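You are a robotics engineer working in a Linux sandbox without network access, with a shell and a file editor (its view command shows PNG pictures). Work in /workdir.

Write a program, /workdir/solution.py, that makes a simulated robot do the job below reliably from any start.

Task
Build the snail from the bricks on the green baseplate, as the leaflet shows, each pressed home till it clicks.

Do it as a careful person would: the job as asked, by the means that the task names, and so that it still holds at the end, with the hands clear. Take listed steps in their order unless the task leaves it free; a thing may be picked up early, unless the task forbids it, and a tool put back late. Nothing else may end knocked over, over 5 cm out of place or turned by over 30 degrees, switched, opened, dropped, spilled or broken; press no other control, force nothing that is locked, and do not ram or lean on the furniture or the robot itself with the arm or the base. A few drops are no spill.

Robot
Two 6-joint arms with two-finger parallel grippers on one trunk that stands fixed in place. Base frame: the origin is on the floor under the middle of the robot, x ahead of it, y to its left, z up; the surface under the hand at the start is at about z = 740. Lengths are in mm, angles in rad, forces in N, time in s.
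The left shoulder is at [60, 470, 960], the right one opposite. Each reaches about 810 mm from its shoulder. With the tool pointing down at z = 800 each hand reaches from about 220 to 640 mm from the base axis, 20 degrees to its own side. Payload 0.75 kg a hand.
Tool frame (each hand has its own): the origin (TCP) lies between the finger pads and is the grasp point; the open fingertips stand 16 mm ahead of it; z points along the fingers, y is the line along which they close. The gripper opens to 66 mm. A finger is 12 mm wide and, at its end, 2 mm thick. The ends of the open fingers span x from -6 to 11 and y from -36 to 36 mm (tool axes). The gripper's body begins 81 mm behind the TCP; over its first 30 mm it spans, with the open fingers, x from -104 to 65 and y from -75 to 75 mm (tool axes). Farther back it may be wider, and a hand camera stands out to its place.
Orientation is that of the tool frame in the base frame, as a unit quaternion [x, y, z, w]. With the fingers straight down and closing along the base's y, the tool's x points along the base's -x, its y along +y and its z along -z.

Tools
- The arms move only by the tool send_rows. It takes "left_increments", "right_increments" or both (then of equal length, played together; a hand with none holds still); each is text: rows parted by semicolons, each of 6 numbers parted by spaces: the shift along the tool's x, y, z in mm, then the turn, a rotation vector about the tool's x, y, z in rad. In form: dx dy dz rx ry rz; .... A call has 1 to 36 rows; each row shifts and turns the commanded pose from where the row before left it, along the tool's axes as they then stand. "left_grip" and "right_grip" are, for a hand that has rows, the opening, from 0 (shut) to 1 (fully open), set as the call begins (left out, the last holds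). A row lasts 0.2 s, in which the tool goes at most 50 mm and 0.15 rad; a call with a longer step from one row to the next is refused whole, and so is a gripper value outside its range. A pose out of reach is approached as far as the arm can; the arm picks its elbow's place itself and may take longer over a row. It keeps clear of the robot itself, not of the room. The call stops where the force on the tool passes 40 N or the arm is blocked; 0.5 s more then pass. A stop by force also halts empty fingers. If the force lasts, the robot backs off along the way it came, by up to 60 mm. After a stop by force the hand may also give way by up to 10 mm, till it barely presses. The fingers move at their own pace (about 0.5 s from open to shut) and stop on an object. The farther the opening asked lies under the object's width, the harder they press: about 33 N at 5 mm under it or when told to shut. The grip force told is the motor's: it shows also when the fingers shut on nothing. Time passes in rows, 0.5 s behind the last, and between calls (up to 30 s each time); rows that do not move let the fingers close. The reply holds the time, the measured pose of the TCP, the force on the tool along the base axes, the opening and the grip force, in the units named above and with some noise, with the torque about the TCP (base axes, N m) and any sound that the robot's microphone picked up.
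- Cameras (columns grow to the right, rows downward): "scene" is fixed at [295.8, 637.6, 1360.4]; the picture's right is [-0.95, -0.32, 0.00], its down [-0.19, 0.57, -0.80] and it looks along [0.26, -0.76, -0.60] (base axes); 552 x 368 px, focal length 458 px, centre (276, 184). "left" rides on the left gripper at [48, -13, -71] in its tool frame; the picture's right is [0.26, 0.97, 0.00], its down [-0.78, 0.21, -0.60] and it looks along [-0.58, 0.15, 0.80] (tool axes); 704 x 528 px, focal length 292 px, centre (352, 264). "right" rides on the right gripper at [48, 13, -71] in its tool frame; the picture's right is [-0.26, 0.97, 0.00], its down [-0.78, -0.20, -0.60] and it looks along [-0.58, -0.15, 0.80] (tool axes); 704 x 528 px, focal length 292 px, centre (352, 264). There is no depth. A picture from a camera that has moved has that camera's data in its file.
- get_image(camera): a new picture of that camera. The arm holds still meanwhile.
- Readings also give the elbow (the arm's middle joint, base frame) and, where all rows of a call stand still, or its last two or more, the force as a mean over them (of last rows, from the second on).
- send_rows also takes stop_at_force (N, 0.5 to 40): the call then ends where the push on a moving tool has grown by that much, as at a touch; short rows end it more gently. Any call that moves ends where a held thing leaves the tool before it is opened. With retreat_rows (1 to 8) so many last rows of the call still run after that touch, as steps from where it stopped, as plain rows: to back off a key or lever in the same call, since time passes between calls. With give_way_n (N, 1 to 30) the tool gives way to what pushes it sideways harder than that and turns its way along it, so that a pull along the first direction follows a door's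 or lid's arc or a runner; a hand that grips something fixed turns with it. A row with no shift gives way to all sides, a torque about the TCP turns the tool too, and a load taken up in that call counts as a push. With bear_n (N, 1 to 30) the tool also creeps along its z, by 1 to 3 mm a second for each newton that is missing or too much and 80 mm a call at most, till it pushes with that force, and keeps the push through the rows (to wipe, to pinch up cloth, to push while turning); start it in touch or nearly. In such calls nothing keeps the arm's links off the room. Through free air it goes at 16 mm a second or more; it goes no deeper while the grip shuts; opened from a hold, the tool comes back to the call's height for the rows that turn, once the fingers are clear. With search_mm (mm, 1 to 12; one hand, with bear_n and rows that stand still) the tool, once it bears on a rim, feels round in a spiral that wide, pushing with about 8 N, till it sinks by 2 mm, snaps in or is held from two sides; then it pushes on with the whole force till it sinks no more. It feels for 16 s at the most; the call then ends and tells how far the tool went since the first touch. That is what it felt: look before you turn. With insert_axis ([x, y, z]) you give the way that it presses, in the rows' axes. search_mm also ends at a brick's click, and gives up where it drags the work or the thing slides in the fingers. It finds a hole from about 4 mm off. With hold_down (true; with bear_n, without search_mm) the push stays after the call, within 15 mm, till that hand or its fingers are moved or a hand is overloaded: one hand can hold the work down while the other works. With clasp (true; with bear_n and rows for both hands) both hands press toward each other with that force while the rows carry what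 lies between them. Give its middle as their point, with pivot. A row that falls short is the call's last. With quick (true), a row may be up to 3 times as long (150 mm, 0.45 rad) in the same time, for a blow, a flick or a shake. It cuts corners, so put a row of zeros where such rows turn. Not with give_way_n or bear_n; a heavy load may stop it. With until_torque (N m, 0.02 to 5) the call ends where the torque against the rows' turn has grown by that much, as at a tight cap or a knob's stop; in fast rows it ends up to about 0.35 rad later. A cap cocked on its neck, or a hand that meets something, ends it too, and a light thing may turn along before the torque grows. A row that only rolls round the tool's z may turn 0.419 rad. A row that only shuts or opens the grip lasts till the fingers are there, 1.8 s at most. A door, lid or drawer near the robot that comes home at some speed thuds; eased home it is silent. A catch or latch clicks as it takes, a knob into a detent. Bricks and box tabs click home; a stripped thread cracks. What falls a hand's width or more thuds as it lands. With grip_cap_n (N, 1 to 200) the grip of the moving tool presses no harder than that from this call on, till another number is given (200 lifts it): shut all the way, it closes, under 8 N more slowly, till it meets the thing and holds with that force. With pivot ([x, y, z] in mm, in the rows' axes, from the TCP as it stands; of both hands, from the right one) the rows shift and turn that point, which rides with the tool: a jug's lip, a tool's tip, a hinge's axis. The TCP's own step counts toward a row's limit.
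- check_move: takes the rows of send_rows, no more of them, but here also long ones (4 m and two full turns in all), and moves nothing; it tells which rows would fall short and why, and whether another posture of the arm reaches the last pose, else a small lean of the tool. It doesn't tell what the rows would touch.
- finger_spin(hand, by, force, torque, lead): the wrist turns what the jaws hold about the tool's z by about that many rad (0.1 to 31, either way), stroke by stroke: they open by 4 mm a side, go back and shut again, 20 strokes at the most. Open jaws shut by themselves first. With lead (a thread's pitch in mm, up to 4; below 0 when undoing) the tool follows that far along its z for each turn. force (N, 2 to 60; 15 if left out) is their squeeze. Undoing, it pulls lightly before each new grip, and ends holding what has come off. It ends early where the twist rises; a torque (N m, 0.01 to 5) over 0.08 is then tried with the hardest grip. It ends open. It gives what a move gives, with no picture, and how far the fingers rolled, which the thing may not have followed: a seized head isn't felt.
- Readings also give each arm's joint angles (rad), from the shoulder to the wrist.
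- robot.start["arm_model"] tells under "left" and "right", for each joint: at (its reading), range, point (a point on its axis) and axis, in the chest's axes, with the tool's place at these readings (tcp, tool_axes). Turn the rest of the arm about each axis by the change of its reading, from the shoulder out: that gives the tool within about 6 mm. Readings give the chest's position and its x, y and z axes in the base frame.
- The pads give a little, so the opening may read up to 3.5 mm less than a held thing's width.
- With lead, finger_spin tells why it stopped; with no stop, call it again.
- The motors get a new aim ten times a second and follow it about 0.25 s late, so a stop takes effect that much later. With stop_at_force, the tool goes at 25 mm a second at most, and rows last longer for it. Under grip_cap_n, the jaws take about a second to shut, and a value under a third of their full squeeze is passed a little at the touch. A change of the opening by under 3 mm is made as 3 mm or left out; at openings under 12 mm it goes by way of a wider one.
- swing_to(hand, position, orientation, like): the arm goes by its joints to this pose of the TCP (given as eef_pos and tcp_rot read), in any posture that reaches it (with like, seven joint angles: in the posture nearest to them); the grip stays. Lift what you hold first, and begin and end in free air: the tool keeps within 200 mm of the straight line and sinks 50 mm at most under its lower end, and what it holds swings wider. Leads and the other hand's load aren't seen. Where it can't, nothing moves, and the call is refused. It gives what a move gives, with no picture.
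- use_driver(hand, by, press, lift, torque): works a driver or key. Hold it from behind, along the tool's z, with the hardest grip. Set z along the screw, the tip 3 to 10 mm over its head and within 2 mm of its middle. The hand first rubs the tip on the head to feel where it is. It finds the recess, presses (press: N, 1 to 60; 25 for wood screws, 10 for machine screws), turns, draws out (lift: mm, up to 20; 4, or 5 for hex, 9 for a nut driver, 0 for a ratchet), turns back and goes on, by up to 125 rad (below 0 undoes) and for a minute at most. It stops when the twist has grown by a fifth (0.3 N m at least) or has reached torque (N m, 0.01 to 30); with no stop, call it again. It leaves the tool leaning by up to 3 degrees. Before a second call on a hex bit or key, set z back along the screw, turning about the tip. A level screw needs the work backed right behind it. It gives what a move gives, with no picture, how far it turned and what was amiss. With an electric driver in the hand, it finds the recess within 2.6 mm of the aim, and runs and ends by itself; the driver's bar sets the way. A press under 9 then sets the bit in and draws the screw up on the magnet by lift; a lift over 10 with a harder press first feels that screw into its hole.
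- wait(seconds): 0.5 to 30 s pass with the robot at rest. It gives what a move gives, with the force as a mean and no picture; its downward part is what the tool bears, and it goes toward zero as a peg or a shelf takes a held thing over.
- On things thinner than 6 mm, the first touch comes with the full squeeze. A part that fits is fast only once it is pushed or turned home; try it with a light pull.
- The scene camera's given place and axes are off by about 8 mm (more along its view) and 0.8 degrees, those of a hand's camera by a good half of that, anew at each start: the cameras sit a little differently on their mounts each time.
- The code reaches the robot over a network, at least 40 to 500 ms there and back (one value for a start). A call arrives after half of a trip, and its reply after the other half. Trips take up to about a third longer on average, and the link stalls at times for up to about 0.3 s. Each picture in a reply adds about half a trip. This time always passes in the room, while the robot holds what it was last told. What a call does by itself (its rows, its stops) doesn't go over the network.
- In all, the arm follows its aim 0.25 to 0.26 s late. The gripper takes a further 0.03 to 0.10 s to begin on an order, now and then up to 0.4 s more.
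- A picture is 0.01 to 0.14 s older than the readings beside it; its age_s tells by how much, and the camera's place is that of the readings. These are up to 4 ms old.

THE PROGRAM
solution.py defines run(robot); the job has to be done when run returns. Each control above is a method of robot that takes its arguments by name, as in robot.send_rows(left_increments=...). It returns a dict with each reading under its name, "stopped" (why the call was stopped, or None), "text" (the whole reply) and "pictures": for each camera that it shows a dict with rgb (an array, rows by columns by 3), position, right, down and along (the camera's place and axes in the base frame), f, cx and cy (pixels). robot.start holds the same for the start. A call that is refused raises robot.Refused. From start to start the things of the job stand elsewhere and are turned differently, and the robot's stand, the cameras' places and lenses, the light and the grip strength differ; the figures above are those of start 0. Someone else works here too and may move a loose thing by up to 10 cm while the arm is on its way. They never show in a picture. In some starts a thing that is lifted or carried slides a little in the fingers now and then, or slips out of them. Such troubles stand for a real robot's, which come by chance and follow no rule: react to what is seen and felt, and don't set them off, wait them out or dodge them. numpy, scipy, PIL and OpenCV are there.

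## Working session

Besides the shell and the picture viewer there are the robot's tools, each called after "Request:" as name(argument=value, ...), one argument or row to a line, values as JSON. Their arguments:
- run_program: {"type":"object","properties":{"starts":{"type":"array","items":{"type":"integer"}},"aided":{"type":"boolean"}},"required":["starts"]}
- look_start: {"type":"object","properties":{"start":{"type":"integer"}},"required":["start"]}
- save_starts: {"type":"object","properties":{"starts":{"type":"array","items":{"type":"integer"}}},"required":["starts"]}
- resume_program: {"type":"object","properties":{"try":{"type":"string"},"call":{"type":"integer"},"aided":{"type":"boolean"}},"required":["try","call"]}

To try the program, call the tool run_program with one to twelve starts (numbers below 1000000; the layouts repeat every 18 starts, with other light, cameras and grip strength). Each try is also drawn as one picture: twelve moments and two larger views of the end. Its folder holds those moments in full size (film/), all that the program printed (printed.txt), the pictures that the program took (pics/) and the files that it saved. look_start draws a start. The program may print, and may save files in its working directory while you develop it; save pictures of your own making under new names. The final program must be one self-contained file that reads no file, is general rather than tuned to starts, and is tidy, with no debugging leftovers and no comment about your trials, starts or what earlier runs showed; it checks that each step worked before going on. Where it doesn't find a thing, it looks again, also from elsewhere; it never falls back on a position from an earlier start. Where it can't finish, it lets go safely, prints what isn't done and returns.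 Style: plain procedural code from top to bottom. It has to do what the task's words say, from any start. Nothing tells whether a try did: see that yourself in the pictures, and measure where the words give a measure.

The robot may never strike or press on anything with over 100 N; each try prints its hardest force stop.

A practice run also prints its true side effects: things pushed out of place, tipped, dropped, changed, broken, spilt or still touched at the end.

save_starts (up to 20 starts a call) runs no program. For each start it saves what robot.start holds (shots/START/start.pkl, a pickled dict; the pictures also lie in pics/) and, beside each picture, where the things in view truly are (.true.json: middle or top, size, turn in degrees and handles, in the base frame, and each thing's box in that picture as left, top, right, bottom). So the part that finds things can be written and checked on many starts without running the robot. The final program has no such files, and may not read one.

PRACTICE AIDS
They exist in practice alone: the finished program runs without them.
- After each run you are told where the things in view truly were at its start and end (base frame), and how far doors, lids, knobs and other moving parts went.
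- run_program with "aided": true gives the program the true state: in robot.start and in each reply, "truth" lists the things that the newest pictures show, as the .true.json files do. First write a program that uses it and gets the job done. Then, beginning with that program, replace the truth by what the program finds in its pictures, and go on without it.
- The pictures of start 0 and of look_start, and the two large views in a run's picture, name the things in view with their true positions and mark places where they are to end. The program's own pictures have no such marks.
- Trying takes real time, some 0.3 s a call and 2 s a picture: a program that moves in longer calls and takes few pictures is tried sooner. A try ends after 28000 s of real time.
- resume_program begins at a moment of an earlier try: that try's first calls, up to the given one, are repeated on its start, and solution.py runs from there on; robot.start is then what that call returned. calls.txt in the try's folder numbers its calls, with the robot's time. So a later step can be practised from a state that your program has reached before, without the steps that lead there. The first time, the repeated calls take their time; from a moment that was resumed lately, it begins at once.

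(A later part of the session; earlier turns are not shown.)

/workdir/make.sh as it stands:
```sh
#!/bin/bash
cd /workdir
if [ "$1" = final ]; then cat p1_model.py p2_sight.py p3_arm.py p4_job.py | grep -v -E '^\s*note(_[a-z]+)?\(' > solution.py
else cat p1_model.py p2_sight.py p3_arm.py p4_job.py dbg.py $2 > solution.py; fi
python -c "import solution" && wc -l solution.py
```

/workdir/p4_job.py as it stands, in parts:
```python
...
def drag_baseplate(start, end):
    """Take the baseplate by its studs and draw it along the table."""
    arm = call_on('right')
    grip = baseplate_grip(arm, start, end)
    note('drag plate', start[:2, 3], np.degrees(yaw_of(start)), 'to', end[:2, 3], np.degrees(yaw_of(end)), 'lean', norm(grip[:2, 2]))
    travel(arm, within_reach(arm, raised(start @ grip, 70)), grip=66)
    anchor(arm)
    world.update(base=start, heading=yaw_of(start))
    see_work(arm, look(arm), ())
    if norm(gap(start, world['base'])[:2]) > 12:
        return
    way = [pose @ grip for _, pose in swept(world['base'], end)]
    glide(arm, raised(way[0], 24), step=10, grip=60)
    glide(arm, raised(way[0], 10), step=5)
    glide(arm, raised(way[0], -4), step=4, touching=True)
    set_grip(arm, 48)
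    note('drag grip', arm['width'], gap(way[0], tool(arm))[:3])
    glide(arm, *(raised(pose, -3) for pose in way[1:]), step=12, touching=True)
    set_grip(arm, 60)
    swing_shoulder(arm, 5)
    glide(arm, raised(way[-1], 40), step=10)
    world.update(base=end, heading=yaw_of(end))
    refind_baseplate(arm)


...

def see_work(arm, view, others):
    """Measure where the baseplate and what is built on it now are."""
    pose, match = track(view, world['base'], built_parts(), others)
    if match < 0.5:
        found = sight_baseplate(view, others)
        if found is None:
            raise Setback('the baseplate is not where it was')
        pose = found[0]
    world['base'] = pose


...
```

```bash
cd /workdir && sed -i 's/def see_work(arm, view, others)/def see_work(view, others)/; s/see_work(arm, /see_work(/' p4_job.py && grep -n "see_work" p4_job.py && ./make.sh final && cp solution.py old/final_solution.py && md5sum solution.py && ls runs/036_start55 | grep -v "^d_" ; sed -n '670,680p' runs/036_start55/calls.txt | cut -c1-200; grep -c -i click runs/036_start55/calls.txt
```

```text
627:    see_work(look(arm), ())
688:def see_work(view, others):
719:    see_work(view, [(piece['shape'], pose)])
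814:    see_work(view, [(piece['shape'], world['base'] @ piece['place'])])
2020 solution.py
afec83fc7d6dedde055d51908f1be748  solution.py
calls.txt
film
film.png
map.png
out.txt
pics
printed.txt
solution.py
states.pkl
670 1179.7 s send_rows
671 1181.4 s send_rows
672 1183.0 s send_rows
673 1185.0 s send_rows
674 1186.8 s send_rows
675 1188.1 s send_rows
676 1189.9 s send_rows
677 1195.9 s send_rows
678 1196.1 s get_image
679 1202.8 s send_rows
680 1203.1 s get_image
0
```

Request:
run_program(
  starts=[72,74,75,76,77,80,82,83,84,86,87,89],
)

```text
start 72: the program ran to its end; ended at 2705 s after 1689 calls; force stops 2, the hardest at 44 N; side effects: snail on the floor; picture: runs/037_start72/film.png
truly, at the start (base frame, mm): green base plate middle [528.0, -85.0, 745.0], turned 89.0 degrees; yellow two-by-two sloped brick middle [422.0, -338.0, 752.0], turned -4.0 degrees; yellow two-by-four brick middle [396.0, 85.0, 752.0], turned -80.0 degrees; yellow two-by-four brick middle [510.0, -346.0, 752.0], turned 68.0 degrees; red two-by-three brick middle [485.0, 58.0, 752.0], turned 89.0 degrees; red two-by-three brick middle [432.0, -50.0, 752.0], turned 151.0 degrees; yellow two-by-two brick middle [497.0, 224.0, 752.0], turned 24.0 degrees; red two-by-two brick middle [369.0, -30.0, 752.0], turned 168.0 degrees; white two-by-two brick middle [533.0, -262.0, 752.0], turned 180.0 degrees; blue two-by-two brick middle [494.0, 169.0, 752.0], turned -98.0 degrees; yellow two-by-three brick middle [671.0, -372.0, 752.0], turned 66.0 degrees; red two-by-two sloped brick middle [537.0, 72.0, 752.0], turned -157.0 degrees; blue two-by-two brick middle [679.0, 220.0, 752.0], turned -57.0 degrees; blue two-by-two sloped brick middle [642.0, -100.0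, 752.0], turned -23.0 degrees; blue two-by-two building plate middle [602.0, -225.0, 745.0], turned 7.0 degrees; yellow two-by-two building plate middle [389.0, -152.0, 745.0], turned -83.0 degrees
truly, at the end (base frame, mm): green base plate middle [444.0, -221.0, 745.0], turned 46.0 degrees; yellow two-by-two sloped brick middle [388.0, -279.0, 758.0], turned -134.0 degrees; yellow two-by-four brick middle [466.0, -198.0, 758.0], turned -134.0 degrees; yellow two-by-four brick middle [422.0, -244.0, 758.0], turned 46.0 degrees; red two-by-three brick middle [439.0, -227.0, 777.0], turned 46.0 degrees; red two-by-three brick middle [405.0, -262.0, 777.0], turned -134.0 degrees; yellow two-by-two brick middle [478.0, -187.0, 777.0], turned -134.0 degrees; red two-by-two brick middle [400.0, -268.0, 797.0], turned 136.0 degrees; white two-by-two brick middle [422.0, -245.0, 797.0], turned -134.0 degrees; blue two-by-two brick middle [444.0, -222.0, 797.0], turned -134.0 degrees; yellow two-by-three brick middle [483.0, -181.0, 797.0], turned 46.0 degrees; red two-by-two sloped brick middle [400.0, -268.0, 816.0], turned -134.0 degrees; blue two-by-two brick middle [422.0, -245.0, 816.0], turned -134.0 degrees; blue two-by-two sloped brick middle [444.0, -222.0, 816.0], turned 46.0 degrees; blue two-by-two building plate middle [422.0, -245.0, 829.0], turned 46.0 degrees; yellow two-by-two building plate middle [489.0, -175.0, 809.0], turned -44.0 degrees
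Not built in: black round

start 74: the program ran to its end; ended at 1575 s after 1014 calls; force stops 0; side effects: none; picture: runs/037_start74/film.png
truly, at the start (base frame, mm): green base plate middle [515.0, -185.0, 745.0], turned 83.0 degrees; yellow two-by-two sloped brick middle [652.0, -256.0, 752.0], turned -5.0 degrees; yellow two-by-four brick middle [452.0, 80.0, 752.0], turned -146.0 degrees; yellow two-by-four brick middle [505.0, -399.0, 752.0], turned 173.0 degrees; red two-by-three brick middle [393.0, 160.0, 752.0], turned 134.0 degrees; red two-by-three brick middle [630.0, -75.0, 752.0], turned -106.0 degrees; yellow two-by-two brick middle [480.0, -45.0, 752.0], turned -117.0 degrees; red two-by-two brick middle [593.0, 132.0, 752.0], turned -103.0 degrees; white two-by-two brick middle [635.0, -337.0, 752.0], turned 104.0 degrees; blue two-by-two brick middle [555.0, -39.0, 752.0], turned -155.0 degrees; yellow two-by-three brick middle [400.0, -26.0, 752.0], turned 84.0 degrees; red two-by-two sloped brick middle [389.0, -127.0, 752.0], turned -13.0 degrees; blue two-by-two brick middle [566.0, 20.0, 752.0], turned 113.0 degrees; blue two-by-two sloped brick middle [563.0, -452.0, 752.0], turned -3.0 degrees; blue two-by-two building plate middle [423.0, -489.0, 745.0], turned 0.0 degrees; yellow two-by-two building plate middle [388.0, -289.0, 745.0], turned -146.0 degrees
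truly, at the end (base frame, mm): green base plate middle [432.0, -234.0, 745.0], turned 45.0 degrees; yellow two-by-two sloped brick middle [375.0, -291.0, 758.0], turned -135.0 degrees; red two-by-three brick middle [392.0, -274.0, 777.0], turned 45.0 degrees; black round brick middle [477.0, -200.0, 822.0], turned 103.0 degrees; post knob middle [397.0, -660.0, 750.0], turned 0.0 degrees; fir tree flat middle [598.0, -695.0, 801.0], turned -90.0 degrees; hill flat middle [530.0, -745.0, 773.0], turned -90.0 degrees

start 75: the program ran to its end; ended at 1430 s after 957 calls; force stops 0; side effects: none; picture: runs/037_start75/film.png
truly, at the start (base frame, mm): green base plate middle [485.0, -11.0, 745.0], turned 171.0 degrees; yellow two-by-two sloped brick middle [363.0, -122.0, 752.0], turned -141.0 degrees; yellow two-by-four brick middle [487.0, 119.0, 752.0], turned 114.0 degrees; yellow two-by-four brick middle [379.0, -248.0, 752.0], turned 108.0 degrees; red two-by-three brick middle [627.0, 193.0, 752.0], turned -49.0 degrees; red two-by-three brick middle [293.0, -187.0, 752.0], turned 103.0 degrees; yellow two-by-two brick middle [419.0, 100.0, 752.0], turned -177.0 degrees; red two-by-two brick middle [424.0, -178.0, 752.0], turned 101.0 degrees; white two-by-two brick middle [417.0, -329.0, 752.0], turned -171.0 degrees; blue two-by-two brick middle [292.0, 180.0, 752.0], turned 125.0 degrees; yellow two-by-three brick middle [443.0, -111.0, 752.0], turned 4.0 degrees; red two-by-two sloped brick middle [319.0, 34.0, 752.0], turned -148.0 degrees; blue two-by-two brick middle [382.0, 236.0, 752.0], turned -178.0 degrees; blue two-by-two sloped brick middle [320.0, -398.0, 752.0], turned 2.0 degrees; blue two-by-two building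 plate middle [526.0, -120.0, 745.0], turned 151.0 degrees; yellow two-by-two building plate middle [476.0, -233.0, 745.0], turned 75.0 degrees
truly, at the end (base frame, mm): green base plate middle [427.0, -209.0, 745.0], turned -145.0 degrees; yellow two-by-two sloped brick middle [361.0, -255.0, 758.0], turned -145.0 degrees; yellow two-by-four brick middle [453.0, -191.0, 758.0], turned 35.0 degrees; yellow two-by-four brick middle [401.0, -228.0, 758.0], turned 35.0 degrees; red two-by-three brick middle [420.0, -214.0, 777.0], turned -145.0 degrees; red two-by-three brick middle [381.0, -241.0, 777.0], turned 35.0 degrees; yellow two-by-two brick middle [466.0, -182.0, 777.0], turned -145.0 degrees; red two-by-two brick middle [374.0, -246.0, 797.0], turned 125.0 degrees; white two-by-two brick middle [400.0, -228.0, 797.0], turned -145.0 degrees; blue two-by-two brick middle [427.0, -209.0, 797.0], turned 125.0 degrees; yellow two-by-three brick middle [473.0, -178.0, 797.0], turned -145.0 degrees; red two-by-two sloped brick middle [374.0, -246.0, 816.0], turned -145.0 degrees; blue two-by-two brick middle [400.0, -228.0, 816.0], turned 125.0 degrees; blue two-by-two sloped brick middle [427.0, -209.0, 816.0], turned 35.0 degrees; blue two-by-two building plate middle [400.0, -228.0, 829.0], turned 125.0 degrees; yellow two-by-two building plate middle [479.0, -173.0, 809.0], turned 125.0 degrees

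start 76: the program ran to its end; ended at 1714 s after 980 calls; force stops 0; side effects: none; picture: runs/037_start76/film.png
truly, at the start (base frame, mm): green base plate middle [424.0, -53.0, 745.0], turned -85.0 degrees; yellow two-by-two sloped brick middle [364.0, -323.0, 752.0], turned 32.0 degrees; yellow two-by-four brick middle [285.0, 72.0, 752.0], turned -92.0 degrees; yellow two-by-four brick middle [416.0, -461.0, 752.0], turned 62.0 degrees; red two-by-three brick middle [296.0, -28.0, 752.0], turned 166.0 degrees; red two-by-three brick middle [294.0, -323.0, 752.0], turned 61.0 degrees; yellow two-by-two brick middle [481.0, 148.0, 752.0], turned -27.0 degrees; red two-by-two brick middle [522.0, -126.0, 752.0], turned -144.0 degrees; white two-by-two brick middle [318.0, -243.0, 752.0], turned -33.0 degrees; blue two-by-two brick middle [367.0, 178.0, 752.0], turned 118.0 degrees; yellow two-by-three brick middle [296.0, -122.0, 752.0], turned 21.0 degrees; red two-by-two sloped brick middle [506.0, 89.0, 752.0], turned 32.0 degrees; blue two-by-two brick middle [419.0, 101.0, 752.0], turned 88.0 degrees; blue two-by-two sloped brick middle [300.0, -461.0, 752.0], turned 164.0 degrees; blue two-by-two building plate middle [531.0, -253.0, 745.0], turned -91.0 degrees; yellow two-by-two building plate middle [417.0, -207.0, 745.0], turned -122.0 degrees
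truly, at the end (base frame, mm): green base plate middle [433.0, -239.0, 745.0], turned -124.0 degrees; yellow two-by-two sloped brick middle [388.0, -305.0, 758.0], turned -124.0 degrees; yellow two-by-four brick middle [451.0, -212.0, 758.0], turned -124.0 degrees; yellow two-by-four brick middle [415.0, -265.0, 758.0], turned 56.0 degrees; red two-by-three brick middle [428.0, -245.0, 777.0], turned -124.0 degrees; red two-by-three brick middle [401.0, -285.0, 777.0], turned 56.0 degrees; yellow two-by-two brick middle [460.0, -199.0, 777.0], turned -34.0 degrees; red two-by-two brick middle [397.0, -292.0, 797.0], turned 146.0 degrees; white two-by-two brick middle [415.0, -265.0, 797.0], turned -34.0 degrees; blue two-by-two brick middle [415.0, -265.0, 816.0], turned 146.0 degrees; yellow two-by-three brick middle [465.0, -192.0, 796.0], turned 56.0 degrees; red two-by-two sloped brick middle [397.0, -292.0, 816.0], turned -124.0 degrees; blue two-by-two brick middle [433.0, -239.0, 797.0], turned 145.0 degrees; blue two-by-two sloped brick middle [433.0, -239.0, 816.0], turned 55.0 degrees; blue two-by-two building plate middle [415.0, -265.0, 829.0], turned -124.0 degrees; yellow two-by-two building plate middle [469.0, -186.0, 809.0], turned -34.0 degrees

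start 77: the program ran to its end; ended at 1415 s after 944 calls; force stops 0; side effects: none; picture: runs/037_start77/film.png
truly, at the start (base frame, mm): green base plate middle [517.0, -57.0, 745.0], turned 33.0 degrees; yellow two-by-two sloped brick middle [478.0, -217.0, 752.0], turned -136.0 degrees; yellow two-by-four brick middle [336.0, 107.0, 752.0], turned 95.0 degrees; yellow two-by-four brick middle [304.0, -180.0, 752.0], turned -86.0 degrees; red two-by-three brick middle [552.0, 213.0, 752.0], turned 87.0 degrees; red two-by-three brick middle [374.0, 28.0, 752.0], turned 100.0 degrees; yellow two-by-two brick middle [532.0, 83.0, 752.0], turned 31.0 degrees; red two-by-two brick middle [277.0, 53.0, 752.0], turned 164.0 degrees; white two-by-two brick middle [384.0, -186.0, 752.0], turned 52.0 degrees; blue two-by-two brick middle [313.0, -40.0, 752.0], turned -141.0 degrees; yellow two-by-three brick middle [403.0, -414.0, 752.0], turned -162.0 degrees; red two-by-two sloped brick middle [482.0, 168.0, 752.0], turned -158.0 degrees; blue two-by-two brick middle [418.0, 100.0, 752.0], turned -88.0 degrees; blue two-by-two sloped brick middle [368.0, -122.0, 752.0], turned -86.0 degrees; blue two-by-two building plate middle [321.0, -308.0, 745.0], turned 85.0 degrees; yellow two-by-two building plate middle [309.0, -102.0, 745.0], turned -59.0 degrees
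truly, at the end (base frame, mm): green base plate middle [449.0, -265.0, 745.0], turned 39.0 degrees; yellow two-by-two sloped brick middle [387.0, -315.0, 758.0], turned -141.0 degrees; yellow two-by-four brick middle [474.0, -245.0, 758.0], turned 39.0 degrees; yellow two-by-four brick middle [424.0, -285.0, 758.0], turned -141.0 degrees; red two-by-three brick middle [443.0, -270.0, 777.0], turned 39.0 degrees; red two-by-three brick middle [406.0, -300.0, 777.0], turned 39.0 degrees; yellow two-by-two brick middle [486.0, -235.0, 777.0], turned 39.0 degrees; red two-by-two brick middle [399.0, -305.0, 797.0], turned 129.0 degrees; white two-by-two brick middle [424.0, -285.0, 797.0], turned 39.0 degrees; blue two-by-two brick middle [449.0, -265.0, 797.0], turned -141.0 degrees; yellow two-by-three brick middle [492.0, -230.0, 797.0], turned -141.0 degrees; red two-by-two sloped brick middle [399.0, -305.0, 816.0], turned -141.0 degrees; blue two-by-two brick middle [424.0, -285.0, 816.0], turned -51.0 degrees; blue two-by-two sloped brick middle [449.0, -265.0, 816.0], turned 39.0 degrees; blue two-by-two building plate middle [424.0, -285.0, 829.0], turned 129.0 degrees; yellow two-by-two building plate middle [499.0, -225.0, 809.0], turned -51.0 degrees

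start 80: the program ran to its end; ended at 1741 s after 1107 calls; force stops 1, the hardest at 40 N; side effects: none; picture: runs/037_start80/film.png
truly, at the start (base frame, mm): green base plate middle [530.0, -49.0, 745.0], turned 175.0 degrees; yellow two-by-two sloped brick middle [574.0, -332.0, 752.0], turned 154.0 degrees; yellow two-by-four brick middle [517.0, 57.0, 752.0], turned -89.0 degrees; yellow two-by-four brick middle [408.0, -249.0, 752.0], turned 60.0 degrees; red two-by-three brick middle [361.0, 198.0, 752.0], turned 77.0 degrees; red two-by-three brick middle [445.0, -462.0, 752.0], turned 124.0 degrees; yellow two-by-two brick middle [522.0, 159.0, 752.0], turned -2.0 degrees; red two-by-two brick middle [383.0, -136.0, 752.0], turned -39.0 degrees; white two-by-two brick middle [304.0, -118.0, 752.0], turned -5.0 degrees; blue two-by-two brick middle [282.0, -4.0, 752.0], turned -155.0 degrees; yellow two-by-three brick middle [328.0, -258.0, 752.0], turned 120.0 degrees; red two-by-two sloped brick middle [316.0, -66.0, 752.0], turned -4.0 degrees; blue two-by-two brick middle [394.0, 20.0, 752.0], turned -55.0 degrees; blue two-by-two sloped brick middle [531.0, -156.0, 752.0], turned -70.0 degrees; blue two-by-two building plate middle [509.0, -266.0, 745.0], turned -69.0 degrees; yellow two-by-two building plate middle [312.0, -407.0, 745.0], turned -89.0 degrees
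truly, at the end (base frame, mm): green base plate middle [378.0, -160.0, 745.0], turned -124.0 degrees; yellow two-by-two sloped brick middle [333.0, -226.0, 758.0], turned -124.0 degrees; yellow two-by-four brick middle [396.0, -134.0, 758.0], turned -124.0 degrees; yellow two-by-four brick middle [360.0, -187.0, 758.0], turned 56.0 degrees; red two-by-three brick middle [373.0, -167.0, 777.0], turned 56.0 degrees; red two-by-three brick middle [346.0, -207.0, 777.0], turned -124.0 degrees; yellow two-by-two brick middle [405.0, -121.0, 777.0], turned -34.0 degrees; red two-by-two brick middle [342.0, -213.0, 797.0], turned -34.0 degrees; white two-by-two brick middle [360.0, -187.0, 797.0], turned -34.0 degrees; blue two-by-two brick middle [378.0, -160.0, 797.0], turned -124.0 degrees; yellow two-by-three brick middle [325.0, -265.0, 752.0], turned 132.0 degrees; red two-by-two sloped brick middle [316.0, -66.0, 752.0], turned -4.0 degrees; blue two-by-two brick middle [394.0, 20.0, 752.0], turned -55.0 degrees; blue two-by-two sloped brick middle [579.0, -231.0, 752.0], turned -72.0 degrees; blue two-by-two building plate middle [509.0, -266.0, 745.0], turned -69.0 degrees; yellow two-by-two building plate middle [312.0, -407.0, 745.0], turned -89.0 degrees
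Not built in: yellow 2x3
Not built in: red slope
Not built in: blue 2x2
Not built in: blue slope
Not built in: blue plate
Not built in: yellow plate
Not built in: black round
Not built in: black round

start 82: the program ran to its end; ended at 1215 s after 780 calls; force stops 1, the hardest at 49 N; side effects: none; picture: runs/037_start82/film.png
truly, at the start (base frame, mm): green base plate middle [379.0, -121.0, 745.0], turned 12.0 degrees; yellow two-by-two sloped brick middle [327.0, -483.0, 752.0], turned -25.0 degrees; yellow two-by-four brick middle [380.0, 126.0, 752.0], turned -4.0 degrees; yellow two-by-four brick middle [364.0, -328.0, 752.0], turned -134.0 degrees; red two-by-three brick middle [536.0, 96.0, 752.0], turned 6.0 degrees; red two-by-three brick middle [534.0, -97.0, 752.0], turned 162.0 degrees; yellow two-by-two brick middle [515.0, 164.0, 752.0], turned -58.0 degrees; red two-by-two brick middle [400.0, -7.0, 752.0], turned -146.0 degrees; white two-by-two brick middle [422.0, -236.0, 752.0], turned -82.0 degrees; blue two-by-two brick middle [490.0, -234.0, 752.0], turned 152.0 degrees; yellow two-by-three brick middle [315.0, -235.0, 752.0], turned -107.0 degrees; red two-by-two sloped brick middle [269.0, 61.0, 752.0], turned -98.0 degrees; blue two-by-two brick middle [402.0, 187.0, 752.0], turned 67.0 degrees; blue two-by-two sloped brick middle [455.0, -414.0, 752.0], turned 79.0 degrees; blue two-by-two building plate middle [491.0, -485.0, 745.0], turned 10.0 degrees; yellow two-by-two building plate middle [514.0, -296.0, 745.0], turned 89.0 degrees
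truly, at the end (base frame, mm): green base plate middle [364.0, -140.0, 745.0], turned 13.0 degrees; yellow two-by-two sloped brick middle [286.0, -157.0, 758.0], turned -167.0 degrees; yellow two-by-four brick middle [395.0, -133.0, 758.0], turned -167.0 degrees; yellow two-by-four brick middle [333.0, -147.0, 758.0], turned -167.0 degrees; red two-by-three brick middle [356.0, -142.0, 777.0], turned -167.0 degrees; red two-by-three brick middle [309.0, -152.0, 777.0], turned -167.0 degrees; yellow two-by-two brick middle [411.0, -129.0, 777.0], turned -77.0 degrees; red two-by-two brick middle [301.0, -154.0, 797.0], turned -167.0 degrees; white two-by-two brick middle [333.0, -147.0, 797.0], turned -77.0 degrees; blue two-by-two brick middle [364.0, -140.0, 797.0], turned 103.0 degrees; yellow two-by-three brick middle [419.0, -128.0, 796.0], turned -168.0 degrees; red two-by-two sloped brick middle [301.0, -154.0, 816.0], turned -167.0 degrees; blue two-by-two brick middle [333.0, -147.0, 816.0], turned 103.0 degrees; blue two-by-two sloped brick middle [364.0, -140.0, 816.0], turned 13.0 degrees; blue two-by-two building plate middle [333.0, -147.0, 829.0], turned 12.0 degrees; yellow two-by-two building plate middle [427.0, -126.0, 809.0], turned 12.0 degrees

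start 83: the program ran to its end; ended at 1300 s after 841 calls; force stops 0; side effects: none; picture: runs/037_start83/film.png
truly, at the start (base frame, mm): green base plate middle [440.0, -35.0, 745.0], turned 92.0 degrees; yellow two-by-two sloped brick middle [446.0, -201.0, 752.0], turned 100.0 degrees; yellow two-by-four brick middle [522.0, 208.0, 752.0], turned 18.0 degrees; yellow two-by-four brick middle [313.0, -243.0, 752.0], turned 9.0 degrees; red two-by-three brick middle [298.0, 33.0, 752.0], turned -100.0 degrees; red two-by-three brick middle [425.0, -309.0, 752.0], turned -179.0 degrees; yellow two-by-two brick middle [295.0, -133.0, 752.0], turned 57.0 degrees; red two-by-two brick middle [342.0, -41.0, 752.0], turned 180.0 degrees; white two-by-two brick middle [389.0, -209.0, 752.0], turned -51.0 degrees; blue two-by-two brick middle [578.0, -31.0, 752.0], turned -48.0 degrees; yellow two-by-three brick middle [375.0, -395.0, 752.0], turned 41.0 degrees; red two-by-two sloped brick middle [336.0, 167.0, 752.0], turned 151.0 degrees; blue two-by-two brick middle [418.0, 251.0, 752.0], turned 153.0 degrees; blue two-by-two sloped brick middle [522.0, -265.0, 752.0], turned 137.0 degrees; blue two-by-two building plate middle [511.0, -179.0, 745.0], turned -37.0 degrees; yellow two-by-two building plate middle [507.0, -397.0, 745.0], turned -42.0 degrees
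truly, at the end (base frame, mm): green base plate middle [421.0, -206.0, 745.0], turned 25.0 degrees; yellow two-by-two sloped brick middle [349.0, -240.0, 758.0], turned -155.0 degrees; yellow two-by-four brick middle [450.0, -192.0, 758.0], turned -155.0 degrees; yellow two-by-four brick middle [392.0, -220.0, 758.0], turned 25.0 degrees; red two-by-three brick middle [414.0, -210.0, 777.0], turned -155.0 degrees; red two-by-three brick middle [370.0, -230.0, 777.0], turned -155.0 degrees; yellow two-by-two brick middle [464.0, -186.0, 777.0], turned 25.0 degrees; red two-by-two brick middle [363.0, -233.0, 797.0], turned 115.0 degrees; white two-by-two brick middle [392.0, -220.0, 797.0], turned -65.0 degrees; blue two-by-two brick middle [421.0, -206.0, 797.0], turned -65.0 degrees; yellow two-by-three brick middle [472.0, -182.0, 796.0], turned 25.0 degrees; red two-by-two sloped brick middle [363.0, -234.0, 816.0], turned -155.0 degrees; blue two-by-two brick middle [392.0, -220.0, 816.0], turned 115.0 degrees; blue two-by-two sloped brick middle [421.0, -206.0, 816.0], turned 25.0 degrees; blue two-by-two building plate middle [392.0, -220.0, 829.0], turned -65.0 degrees; yellow two-by-two building plate middle [479.0, -179.0, 809.0], turned -65.0 degrees

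start 84: the program ran to its end; ended at 1978 s after 1213 calls; force stops 0; side effects: none; picture: runs/037_start84/film.png
truly, at the start (base frame, mm): green base plate middle [482.0, 29.0, 745.0], turned 91.0 degrees; yellow two-by-two sloped brick middle [428.0, 185.0, 752.0], turned 6.0 degrees; yellow two-by-four brick middle [356.0, 19.0, 752.0], turned -152.0 degrees; yellow two-by-four brick middle [590.0, -310.0, 752.0], turned 12.0 degrees; red two-by-three brick middle [368.0, 331.0, 752.0], turned -58.0 degrees; red two-by-three brick middle [339.0, -113.0, 752.0], turned -131.0 degrees; yellow two-by-two brick middle [498.0, 229.0, 752.0], turned 150.0 degrees; red two-by-two brick middle [566.0, 51.0, 752.0], turned 7.0 degrees; white two-by-two brick middle [379.0, -228.0, 752.0], turned 81.0 degrees; blue two-by-two brick middle [434.0, 355.0, 752.0], turned -8.0 degrees; yellow two-by-three brick middle [456.0, -153.0, 752.0], turned 11.0 degrees; red two-by-two sloped brick middle [521.0, 164.0, 752.0], turned -55.0 degrees; blue two-by-two brick middle [549.0, 289.0, 752.0], turned 125.0 degrees; blue two-by-two sloped brick middle [598.0, -54.0, 752.0], turned -25.0 degrees; blue two-by-two building plate middle [451.0, -218.0, 745.0], turned 84.0 degrees; yellow two-by-two building plate middle [603.0, -123.0, 745.0], turned 129.0 degrees
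truly, at the end (base frame, mm): green base plate middle [459.0, -252.0, 745.0], turned 28.0 degrees; yellow two-by-two sloped brick middle [388.0, -289.0, 758.0], turned -152.0 degrees; yellow two-by-four brick middle [487.0, -237.0, 758.0], turned -152.0 degrees; yellow two-by-four brick middle [431.0, -267.0, 758.0], turned 28.0 degrees; red two-by-three brick middle [452.0, -255.0, 777.0], turned -152.0 degrees; red two-by-three brick middle [409.0, -278.0, 777.0], turned 28.0 degrees; yellow two-by-two brick middle [501.0, -229.0, 777.0], turned 118.0 degrees; red two-by-two brick middle [402.0, -282.0, 797.0], turned 28.0 degrees; white two-by-two brick middle [431.0, -267.0, 797.0], turned 28.0 degrees; blue two-by-two brick middle [459.0, -252.0, 797.0], turned -62.0 degrees; yellow two-by-three brick middle [508.0, -225.0, 797.0], turned 28.0 degrees; red two-by-two sloped brick middle [402.0, -282.0, 816.0], turned -152.0 degrees; blue two-by-two brick middle [431.0, -267.0, 816.0], turned 118.0 degrees; blue two-by-two sloped brick middle [459.0, -252.0, 816.0], turned 28.0 degrees; blue two-by-two building plate middle [431.0, -267.0, 829.0], turned 118.0 degrees; yellow two-by-two building plate middle [516.0, -222.0, 809.0], turned 118.0 degrees

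start 86: the program ran to its end; ended at 1411 s after 927 calls; force stops 0; side effects: none; picture: runs/037_start86/film.png
truly, at the start (base frame, mm): green base plate middle [432.0, -71.0, 745.0], turned 91.0 degrees; yellow two-by-two sloped brick middle [306.0, 12.0, 752.0], turned -143.0 degrees; yellow two-by-four brick middle [426.0, 141.0, 752.0], turned -171.0 degrees; yellow two-by-four brick middle [364.0, -468.0, 752.0], turned 32.0 degrees; red two-by-three brick middle [289.0, -56.0, 752.0], turned -109.0 degrees; red two-by-three brick middle [409.0, -252.0, 752.0], turned -67.0 degrees; yellow two-by-two brick middle [515.0, -93.0, 752.0], turned 174.0 degrees; red two-by-two brick middle [447.0, 210.0, 752.0], turned 139.0 degrees; white two-by-two brick middle [386.0, 70.0, 752.0], turned 165.0 degrees; blue two-by-two brick middle [441.0, 67.0, 752.0], turned 18.0 degrees; yellow two-by-three brick middle [306.0, -333.0, 752.0], turned -25.0 degrees; red two-by-two sloped brick middle [361.0, 200.0, 752.0], turned 34.0 degrees; blue two-by-two brick middle [511.0, 107.0, 752.0], turned -145.0 degrees; blue two-by-two sloped brick middle [523.0, -153.0, 752.0], turned 49.0 degrees; blue two-by-two building plate middle [529.0, -320.0, 745.0], turned 134.0 degrees; yellow two-by-two building plate middle [322.0, -220.0, 745.0], turned 20.0 degrees
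truly, at the end (base frame, mm): green base plate middle [370.0, -239.0, 745.0], turned 47.0 degrees; yellow two-by-two sloped brick middle [316.0, -298.0, 758.0], turned -133.0 degrees; yellow two-by-four brick middle [391.0, -216.0, 758.0], turned 47.0 degrees; yellow two-by-four brick middle [348.0, -263.0, 758.0], turned 47.0 degrees; red two-by-three brick middle [364.0, -245.0, 777.0], turned -133.0 degrees; red two-by-three brick middle [332.0, -280.0, 777.0], turned 47.0 degrees; yellow two-by-two brick middle [402.0, -204.0, 777.0], turned 137.0 degrees; red two-by-two brick middle [326.0, -286.0, 797.0], turned 137.0 degrees; white two-by-two brick middle [348.0, -263.0, 797.0], turned 137.0 degrees; blue two-by-two brick middle [370.0, -239.0, 797.0], turned 47.0 degrees; yellow two-by-three brick middle [408.0, -198.0, 797.0], turned 48.0 degrees; red two-by-two sloped brick middle [326.0, -286.0, 816.0], turned -133.0 degrees; blue two-by-two brick middle [348.0, -263.0, 816.0], turned -133.0 degrees; blue two-by-two sloped brick middle [370.0, -239.0, 816.0], turned 47.0 degrees; blue two-by-two building plate middle [348.0, -263.0, 829.0], turned 137.0 degrees; yellow two-by-two building plate middle [413.0, -192.0, 809.0], turned -42.0 degrees

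start 87: the program ran to its end; ended at 1839 s after 975 calls; force stops 0; side effects: none; picture: runs/037_start87/film.png
truly, at the start (base frame, mm): green base plate middle [436.0, -83.0, 745.0], turned 90.0 degrees; yellow two-by-two sloped brick middle [346.0, -165.0, 752.0], turned -102.0 degrees; yellow two-by-four brick middle [481.0, 66.0, 752.0], turned 167.0 degrees; yellow two-by-four brick middle [315.0, 15.0, 752.0], turned 1.0 degrees; red two-by-three brick middle [535.0, -60.0, 752.0], turned -80.0 degrees; red two-by-three brick middle [431.0, -372.0, 752.0], turned -49.0 degrees; yellow two-by-two brick middle [523.0, 209.0, 752.0], turned -50.0 degrees; red two-by-two brick middle [288.0, -194.0, 752.0], turned -47.0 degrees; white two-by-two brick middle [421.0, -231.0, 752.0], turned 158.0 degrees; blue two-by-two brick middle [458.0, 175.0, 752.0], turned -51.0 degrees; yellow two-by-three brick middle [390.0, -306.0, 752.0], turned -166.0 degrees; red two-by-two sloped brick middle [383.0, 152.0, 752.0], turned -145.0 degrees; blue two-by-two brick middle [406.0, 52.0, 752.0], turned -30.0 degrees; blue two-by-two sloped brick middle [508.0, -232.0, 752.0], turned -123.0 degrees; blue two-by-two building plate middle [554.0, -400.0, 745.0], turned 171.0 degrees; yellow two-by-two building plate middle [365.0, -233.0, 745.0], turned -95.0 degrees
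truly, at the end (base frame, mm): green base plate middle [396.0, -186.0, 745.0], turned 74.0 degrees; yellow two-by-two sloped brick middle [373.0, -263.0, 758.0], turned -106.0 degrees; yellow two-by-four brick middle [404.0, -156.0, 758.0], turned 74.0 degrees; yellow two-by-four brick middle [387.0, -217.0, 758.0], turned 74.0 degrees; red two-by-three brick middle [393.0, -194.0, 777.0], turned -106.0 degrees; red two-by-three brick middle [380.0, -240.0, 777.0], turned 74.0 degrees; yellow two-by-two brick middle [409.0, -140.0, 777.0], turned 74.0 degrees; red two-by-two brick middle [378.0, -248.0, 797.0], turned -16.0 degrees; white two-by-two brick middle [387.0, -217.0, 797.0], turned 164.0 degrees; blue two-by-two brick middle [387.0, -217.0, 816.0], turned -16.0 degrees; yellow two-by-three brick middle [411.0, -133.0, 796.0], turned 74.0 degrees; red two-by-two sloped brick middle [378.0, -248.0, 816.0], turned -106.0 degrees; blue two-by-two brick middle [396.0, -187.0, 797.0], turned -16.0 degrees; blue two-by-two sloped brick middle [396.0, -187.0, 816.0], turned 74.0 degrees; blue two-by-two building plate middle [387.0, -217.0, 829.0], turned -106.0 degrees; yellow two-by-two building plate middle [413.0, -125.0, 809.0], turned -16.0 degrees

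start 89: the program ran to its end; ended at 1522 s after 940 calls; force stops 0; side effects: none; picture: runs/037_start89/film.png
truly, at the start (base frame, mm): green base plate middle [463.0, -24.0, 745.0], turned 57.0 degrees; yellow two-by-two sloped brick middle [458.0, -177.0, 752.0], turned 165.0 degrees; yellow two-by-four brick middle [295.0, -91.0, 752.0], turned -59.0 degrees; yellow two-by-four brick middle [385.0, -250.0, 752.0], turned 159.0 degrees; red two-by-three brick middle [278.0, 283.0, 752.0], turned 177.0 degrees; red two-by-three brick middle [299.0, -180.0, 752.0], turned 40.0 degrees; yellow two-by-two brick middle [551.0, 228.0, 752.0], turned -161.0 degrees; red two-by-two brick middle [367.0, 238.0, 752.0], turned -96.0 degrees; white two-by-two brick middle [537.0, -279.0, 752.0], turned -161.0 degrees; blue two-by-two brick middle [333.0, 118.0, 752.0], turned -171.0 degrees; yellow two-by-three brick middle [344.0, -349.0, 752.0], turned 25.0 degrees; red two-by-two sloped brick middle [464.0, 223.0, 752.0], turned -22.0 degrees; blue two-by-two brick middle [306.0, 189.0, 752.0], turned 3.0 degrees; blue two-by-two sloped brick middle [535.0, -218.0, 752.0], turned 75.0 degrees; blue two-by-two building plate middle [298.0, -285.0, 745.0], turned -109.0 degrees; yellow two-by-two building plate middle [547.0, -410.0, 745.0], turned 42.0 degrees
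truly, at the end (base frame, mm): green base plate middle [422.0, -207.0, 745.0], turned 49.0 degrees; yellow two-by-two sloped brick middle [369.0, -267.0, 758.0], turned -131.0 degrees; yellow two-by-four brick middle [443.0, -183.0, 758.0], turned -131.0 degrees; yellow two-by-four brick middle [401.0, -231.0, 758.0], turned -131.0 degrees; red two-by-three brick middle [417.0, -213.0, 777.0], turned -131.0 degrees; red two-by-three brick middle [385.0, -249.0, 777.0], turned 49.0 degrees; yellow two-by-two brick middle [454.0, -171.0, 777.0], turned 139.0 degrees; red two-by-two brick middle [380.0, -255.0, 797.0], turned -131.0 degrees; white two-by-two brick middle [401.0, -231.0, 797.0], turned 139.0 degrees; blue two-by-two brick middle [422.0, -207.0, 797.0], turned -131.0 degrees; yellow two-by-three brick middle [459.0, -165.0, 797.0], turned 49.0 degrees; red two-by-two sloped brick middle [380.0, -255.0, 816.0], turned -131.0 degrees; blue two-by-two brick middle [401.0, -231.0, 816.0], turned 49.0 degrees; blue two-by-two sloped brick middle [422.0, -207.0, 816.0], turned 49.0 degrees; blue two-by-two building plate middle [401.0, -231.0, 829.0], turned -131.0 degrees; yellow two-by-two building plate middle [464.0, -159.0, 809.0], turned 49.0 degrees
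```

```bash
cd /workdir; cat mont.py; ls runs/037_start80/pics | grep png | wc -l; ls runs/037_start72/pics | grep png | wc -l; ls runs/037_start80/pics | tail -4; cat runs/037_start80/pics/$(ls runs/037_start80/pics | grep json | tail -1) | tr -d ' \n'; echo; grep get_image runs/037_start80/calls.txt | awk '{printf "%d:%s/%d ", NR, $1, $2}' | cut -c700-2400
```

```text
import cv2, numpy as np, sys
def mont(files, cols, out, scale=1.0):
    ims=[cv2.imread(f) for f in files]
    h=max(i.shape[0] for i in ims); w=max(i.shape[1] for i in ims)
    rows=(len(ims)+cols-1)//cols
    M=np.zeros((rows*h,cols*w,3),np.uint8)
    for k,i in enumerate(ims):
        M[k//cols*h:k//cols*h+i.shape[0],k%cols*w:k%cols*w+i.shape[1]]=i
    if scale!=1: M=cv2.resize(M,None,fx=scale,fy=scale,interpolation=cv2.INTER_AREA if scale<1 else cv2.INTER_CUBIC)
    cv2.imwrite(out,M)
if __name__=='__main__':
    mont(sys.argv[4:],int(sys.argv[1]),sys.argv[3],float(sys.argv[2]))
147
452
976_right.json
976_right.png
990_right.json
990_right.png
{"position":[389.0,-231.1,881.3],"right":[-0.3338,0.9426,-0.0134],"down":[0.7525,0.2751,0.5984],"along":[0.5678,0.1897,-0.801],"f":292.3,"cx":352.0,"cy":264.0,"age_s":0.042}
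 70:332/579 71:335/582 72:339/586 73:343/591 74:353/606 75:357/614 76:372/643 77:380/655 78:383/658 79:392/667 80:394/669 81:397/672 82:399/674 83:401/676 84:404/679 85:408/685 86:422/705 87:425/708 88:433/719 89:436/723 90:440/727 91:444/732 92:457/751 93:460/755 94:473/773 95:476/776 96:479/779 97:483/784 98:492/798 99:495/803 100:503/815 101:506/819 102:510/823 103:514/828 104:524/843 105:527/849 106:541/873 107:555/895 108:569/917 109:583/939 110:597/960 111:616/988 112:630/1010 113:644/1031 114:658/1053 115:672/1074 116:686/1096 117:700/1118 118:714/1140 119:728/1162 120:742/1183 121:756/1205 122:770/1226 123:789/1254 124:808/1282 125:822/1304 126:836/1326 127:850/1347 128:864/1369 129:878/1391 130:892/1412 131:906/1433 132:920/1454 133:934/1476 134:948/1498 135:962/1519 136:976/1540 137:995/1567 138:1009/1589 139:1023/1610 140:1037/1632 141:1051/1653 142:1065/1674 143:1079/1695 144:1093/1717 
```

```bash
cd /workdir; ls; md5sum solution.py; ls runs/037_start80 runs/037_start72
```

```text
build.sh
dbg.py
det.py
dl.sh
ed.py
ev.py
kin.py
lb.sh
lg.sh
lint.py
make.sh
mont.py
mot.py
old
p1_model.py
p2_sight.py
p3_arm.py
p4_job.py
pics
prep.py
replay.py
runs
shots
solution.py
st.sh
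start0
t_mask.py
t_round.py
v
vis.py
afec83fc7d6dedde055d51908f1be748  solution.py
runs/037_start72:
calls.txt
film
film.png
pics
printed.txt
solution.py

runs/037_start80:
calls.txt
film
film.png
pics
printed.txt
solution.py
```

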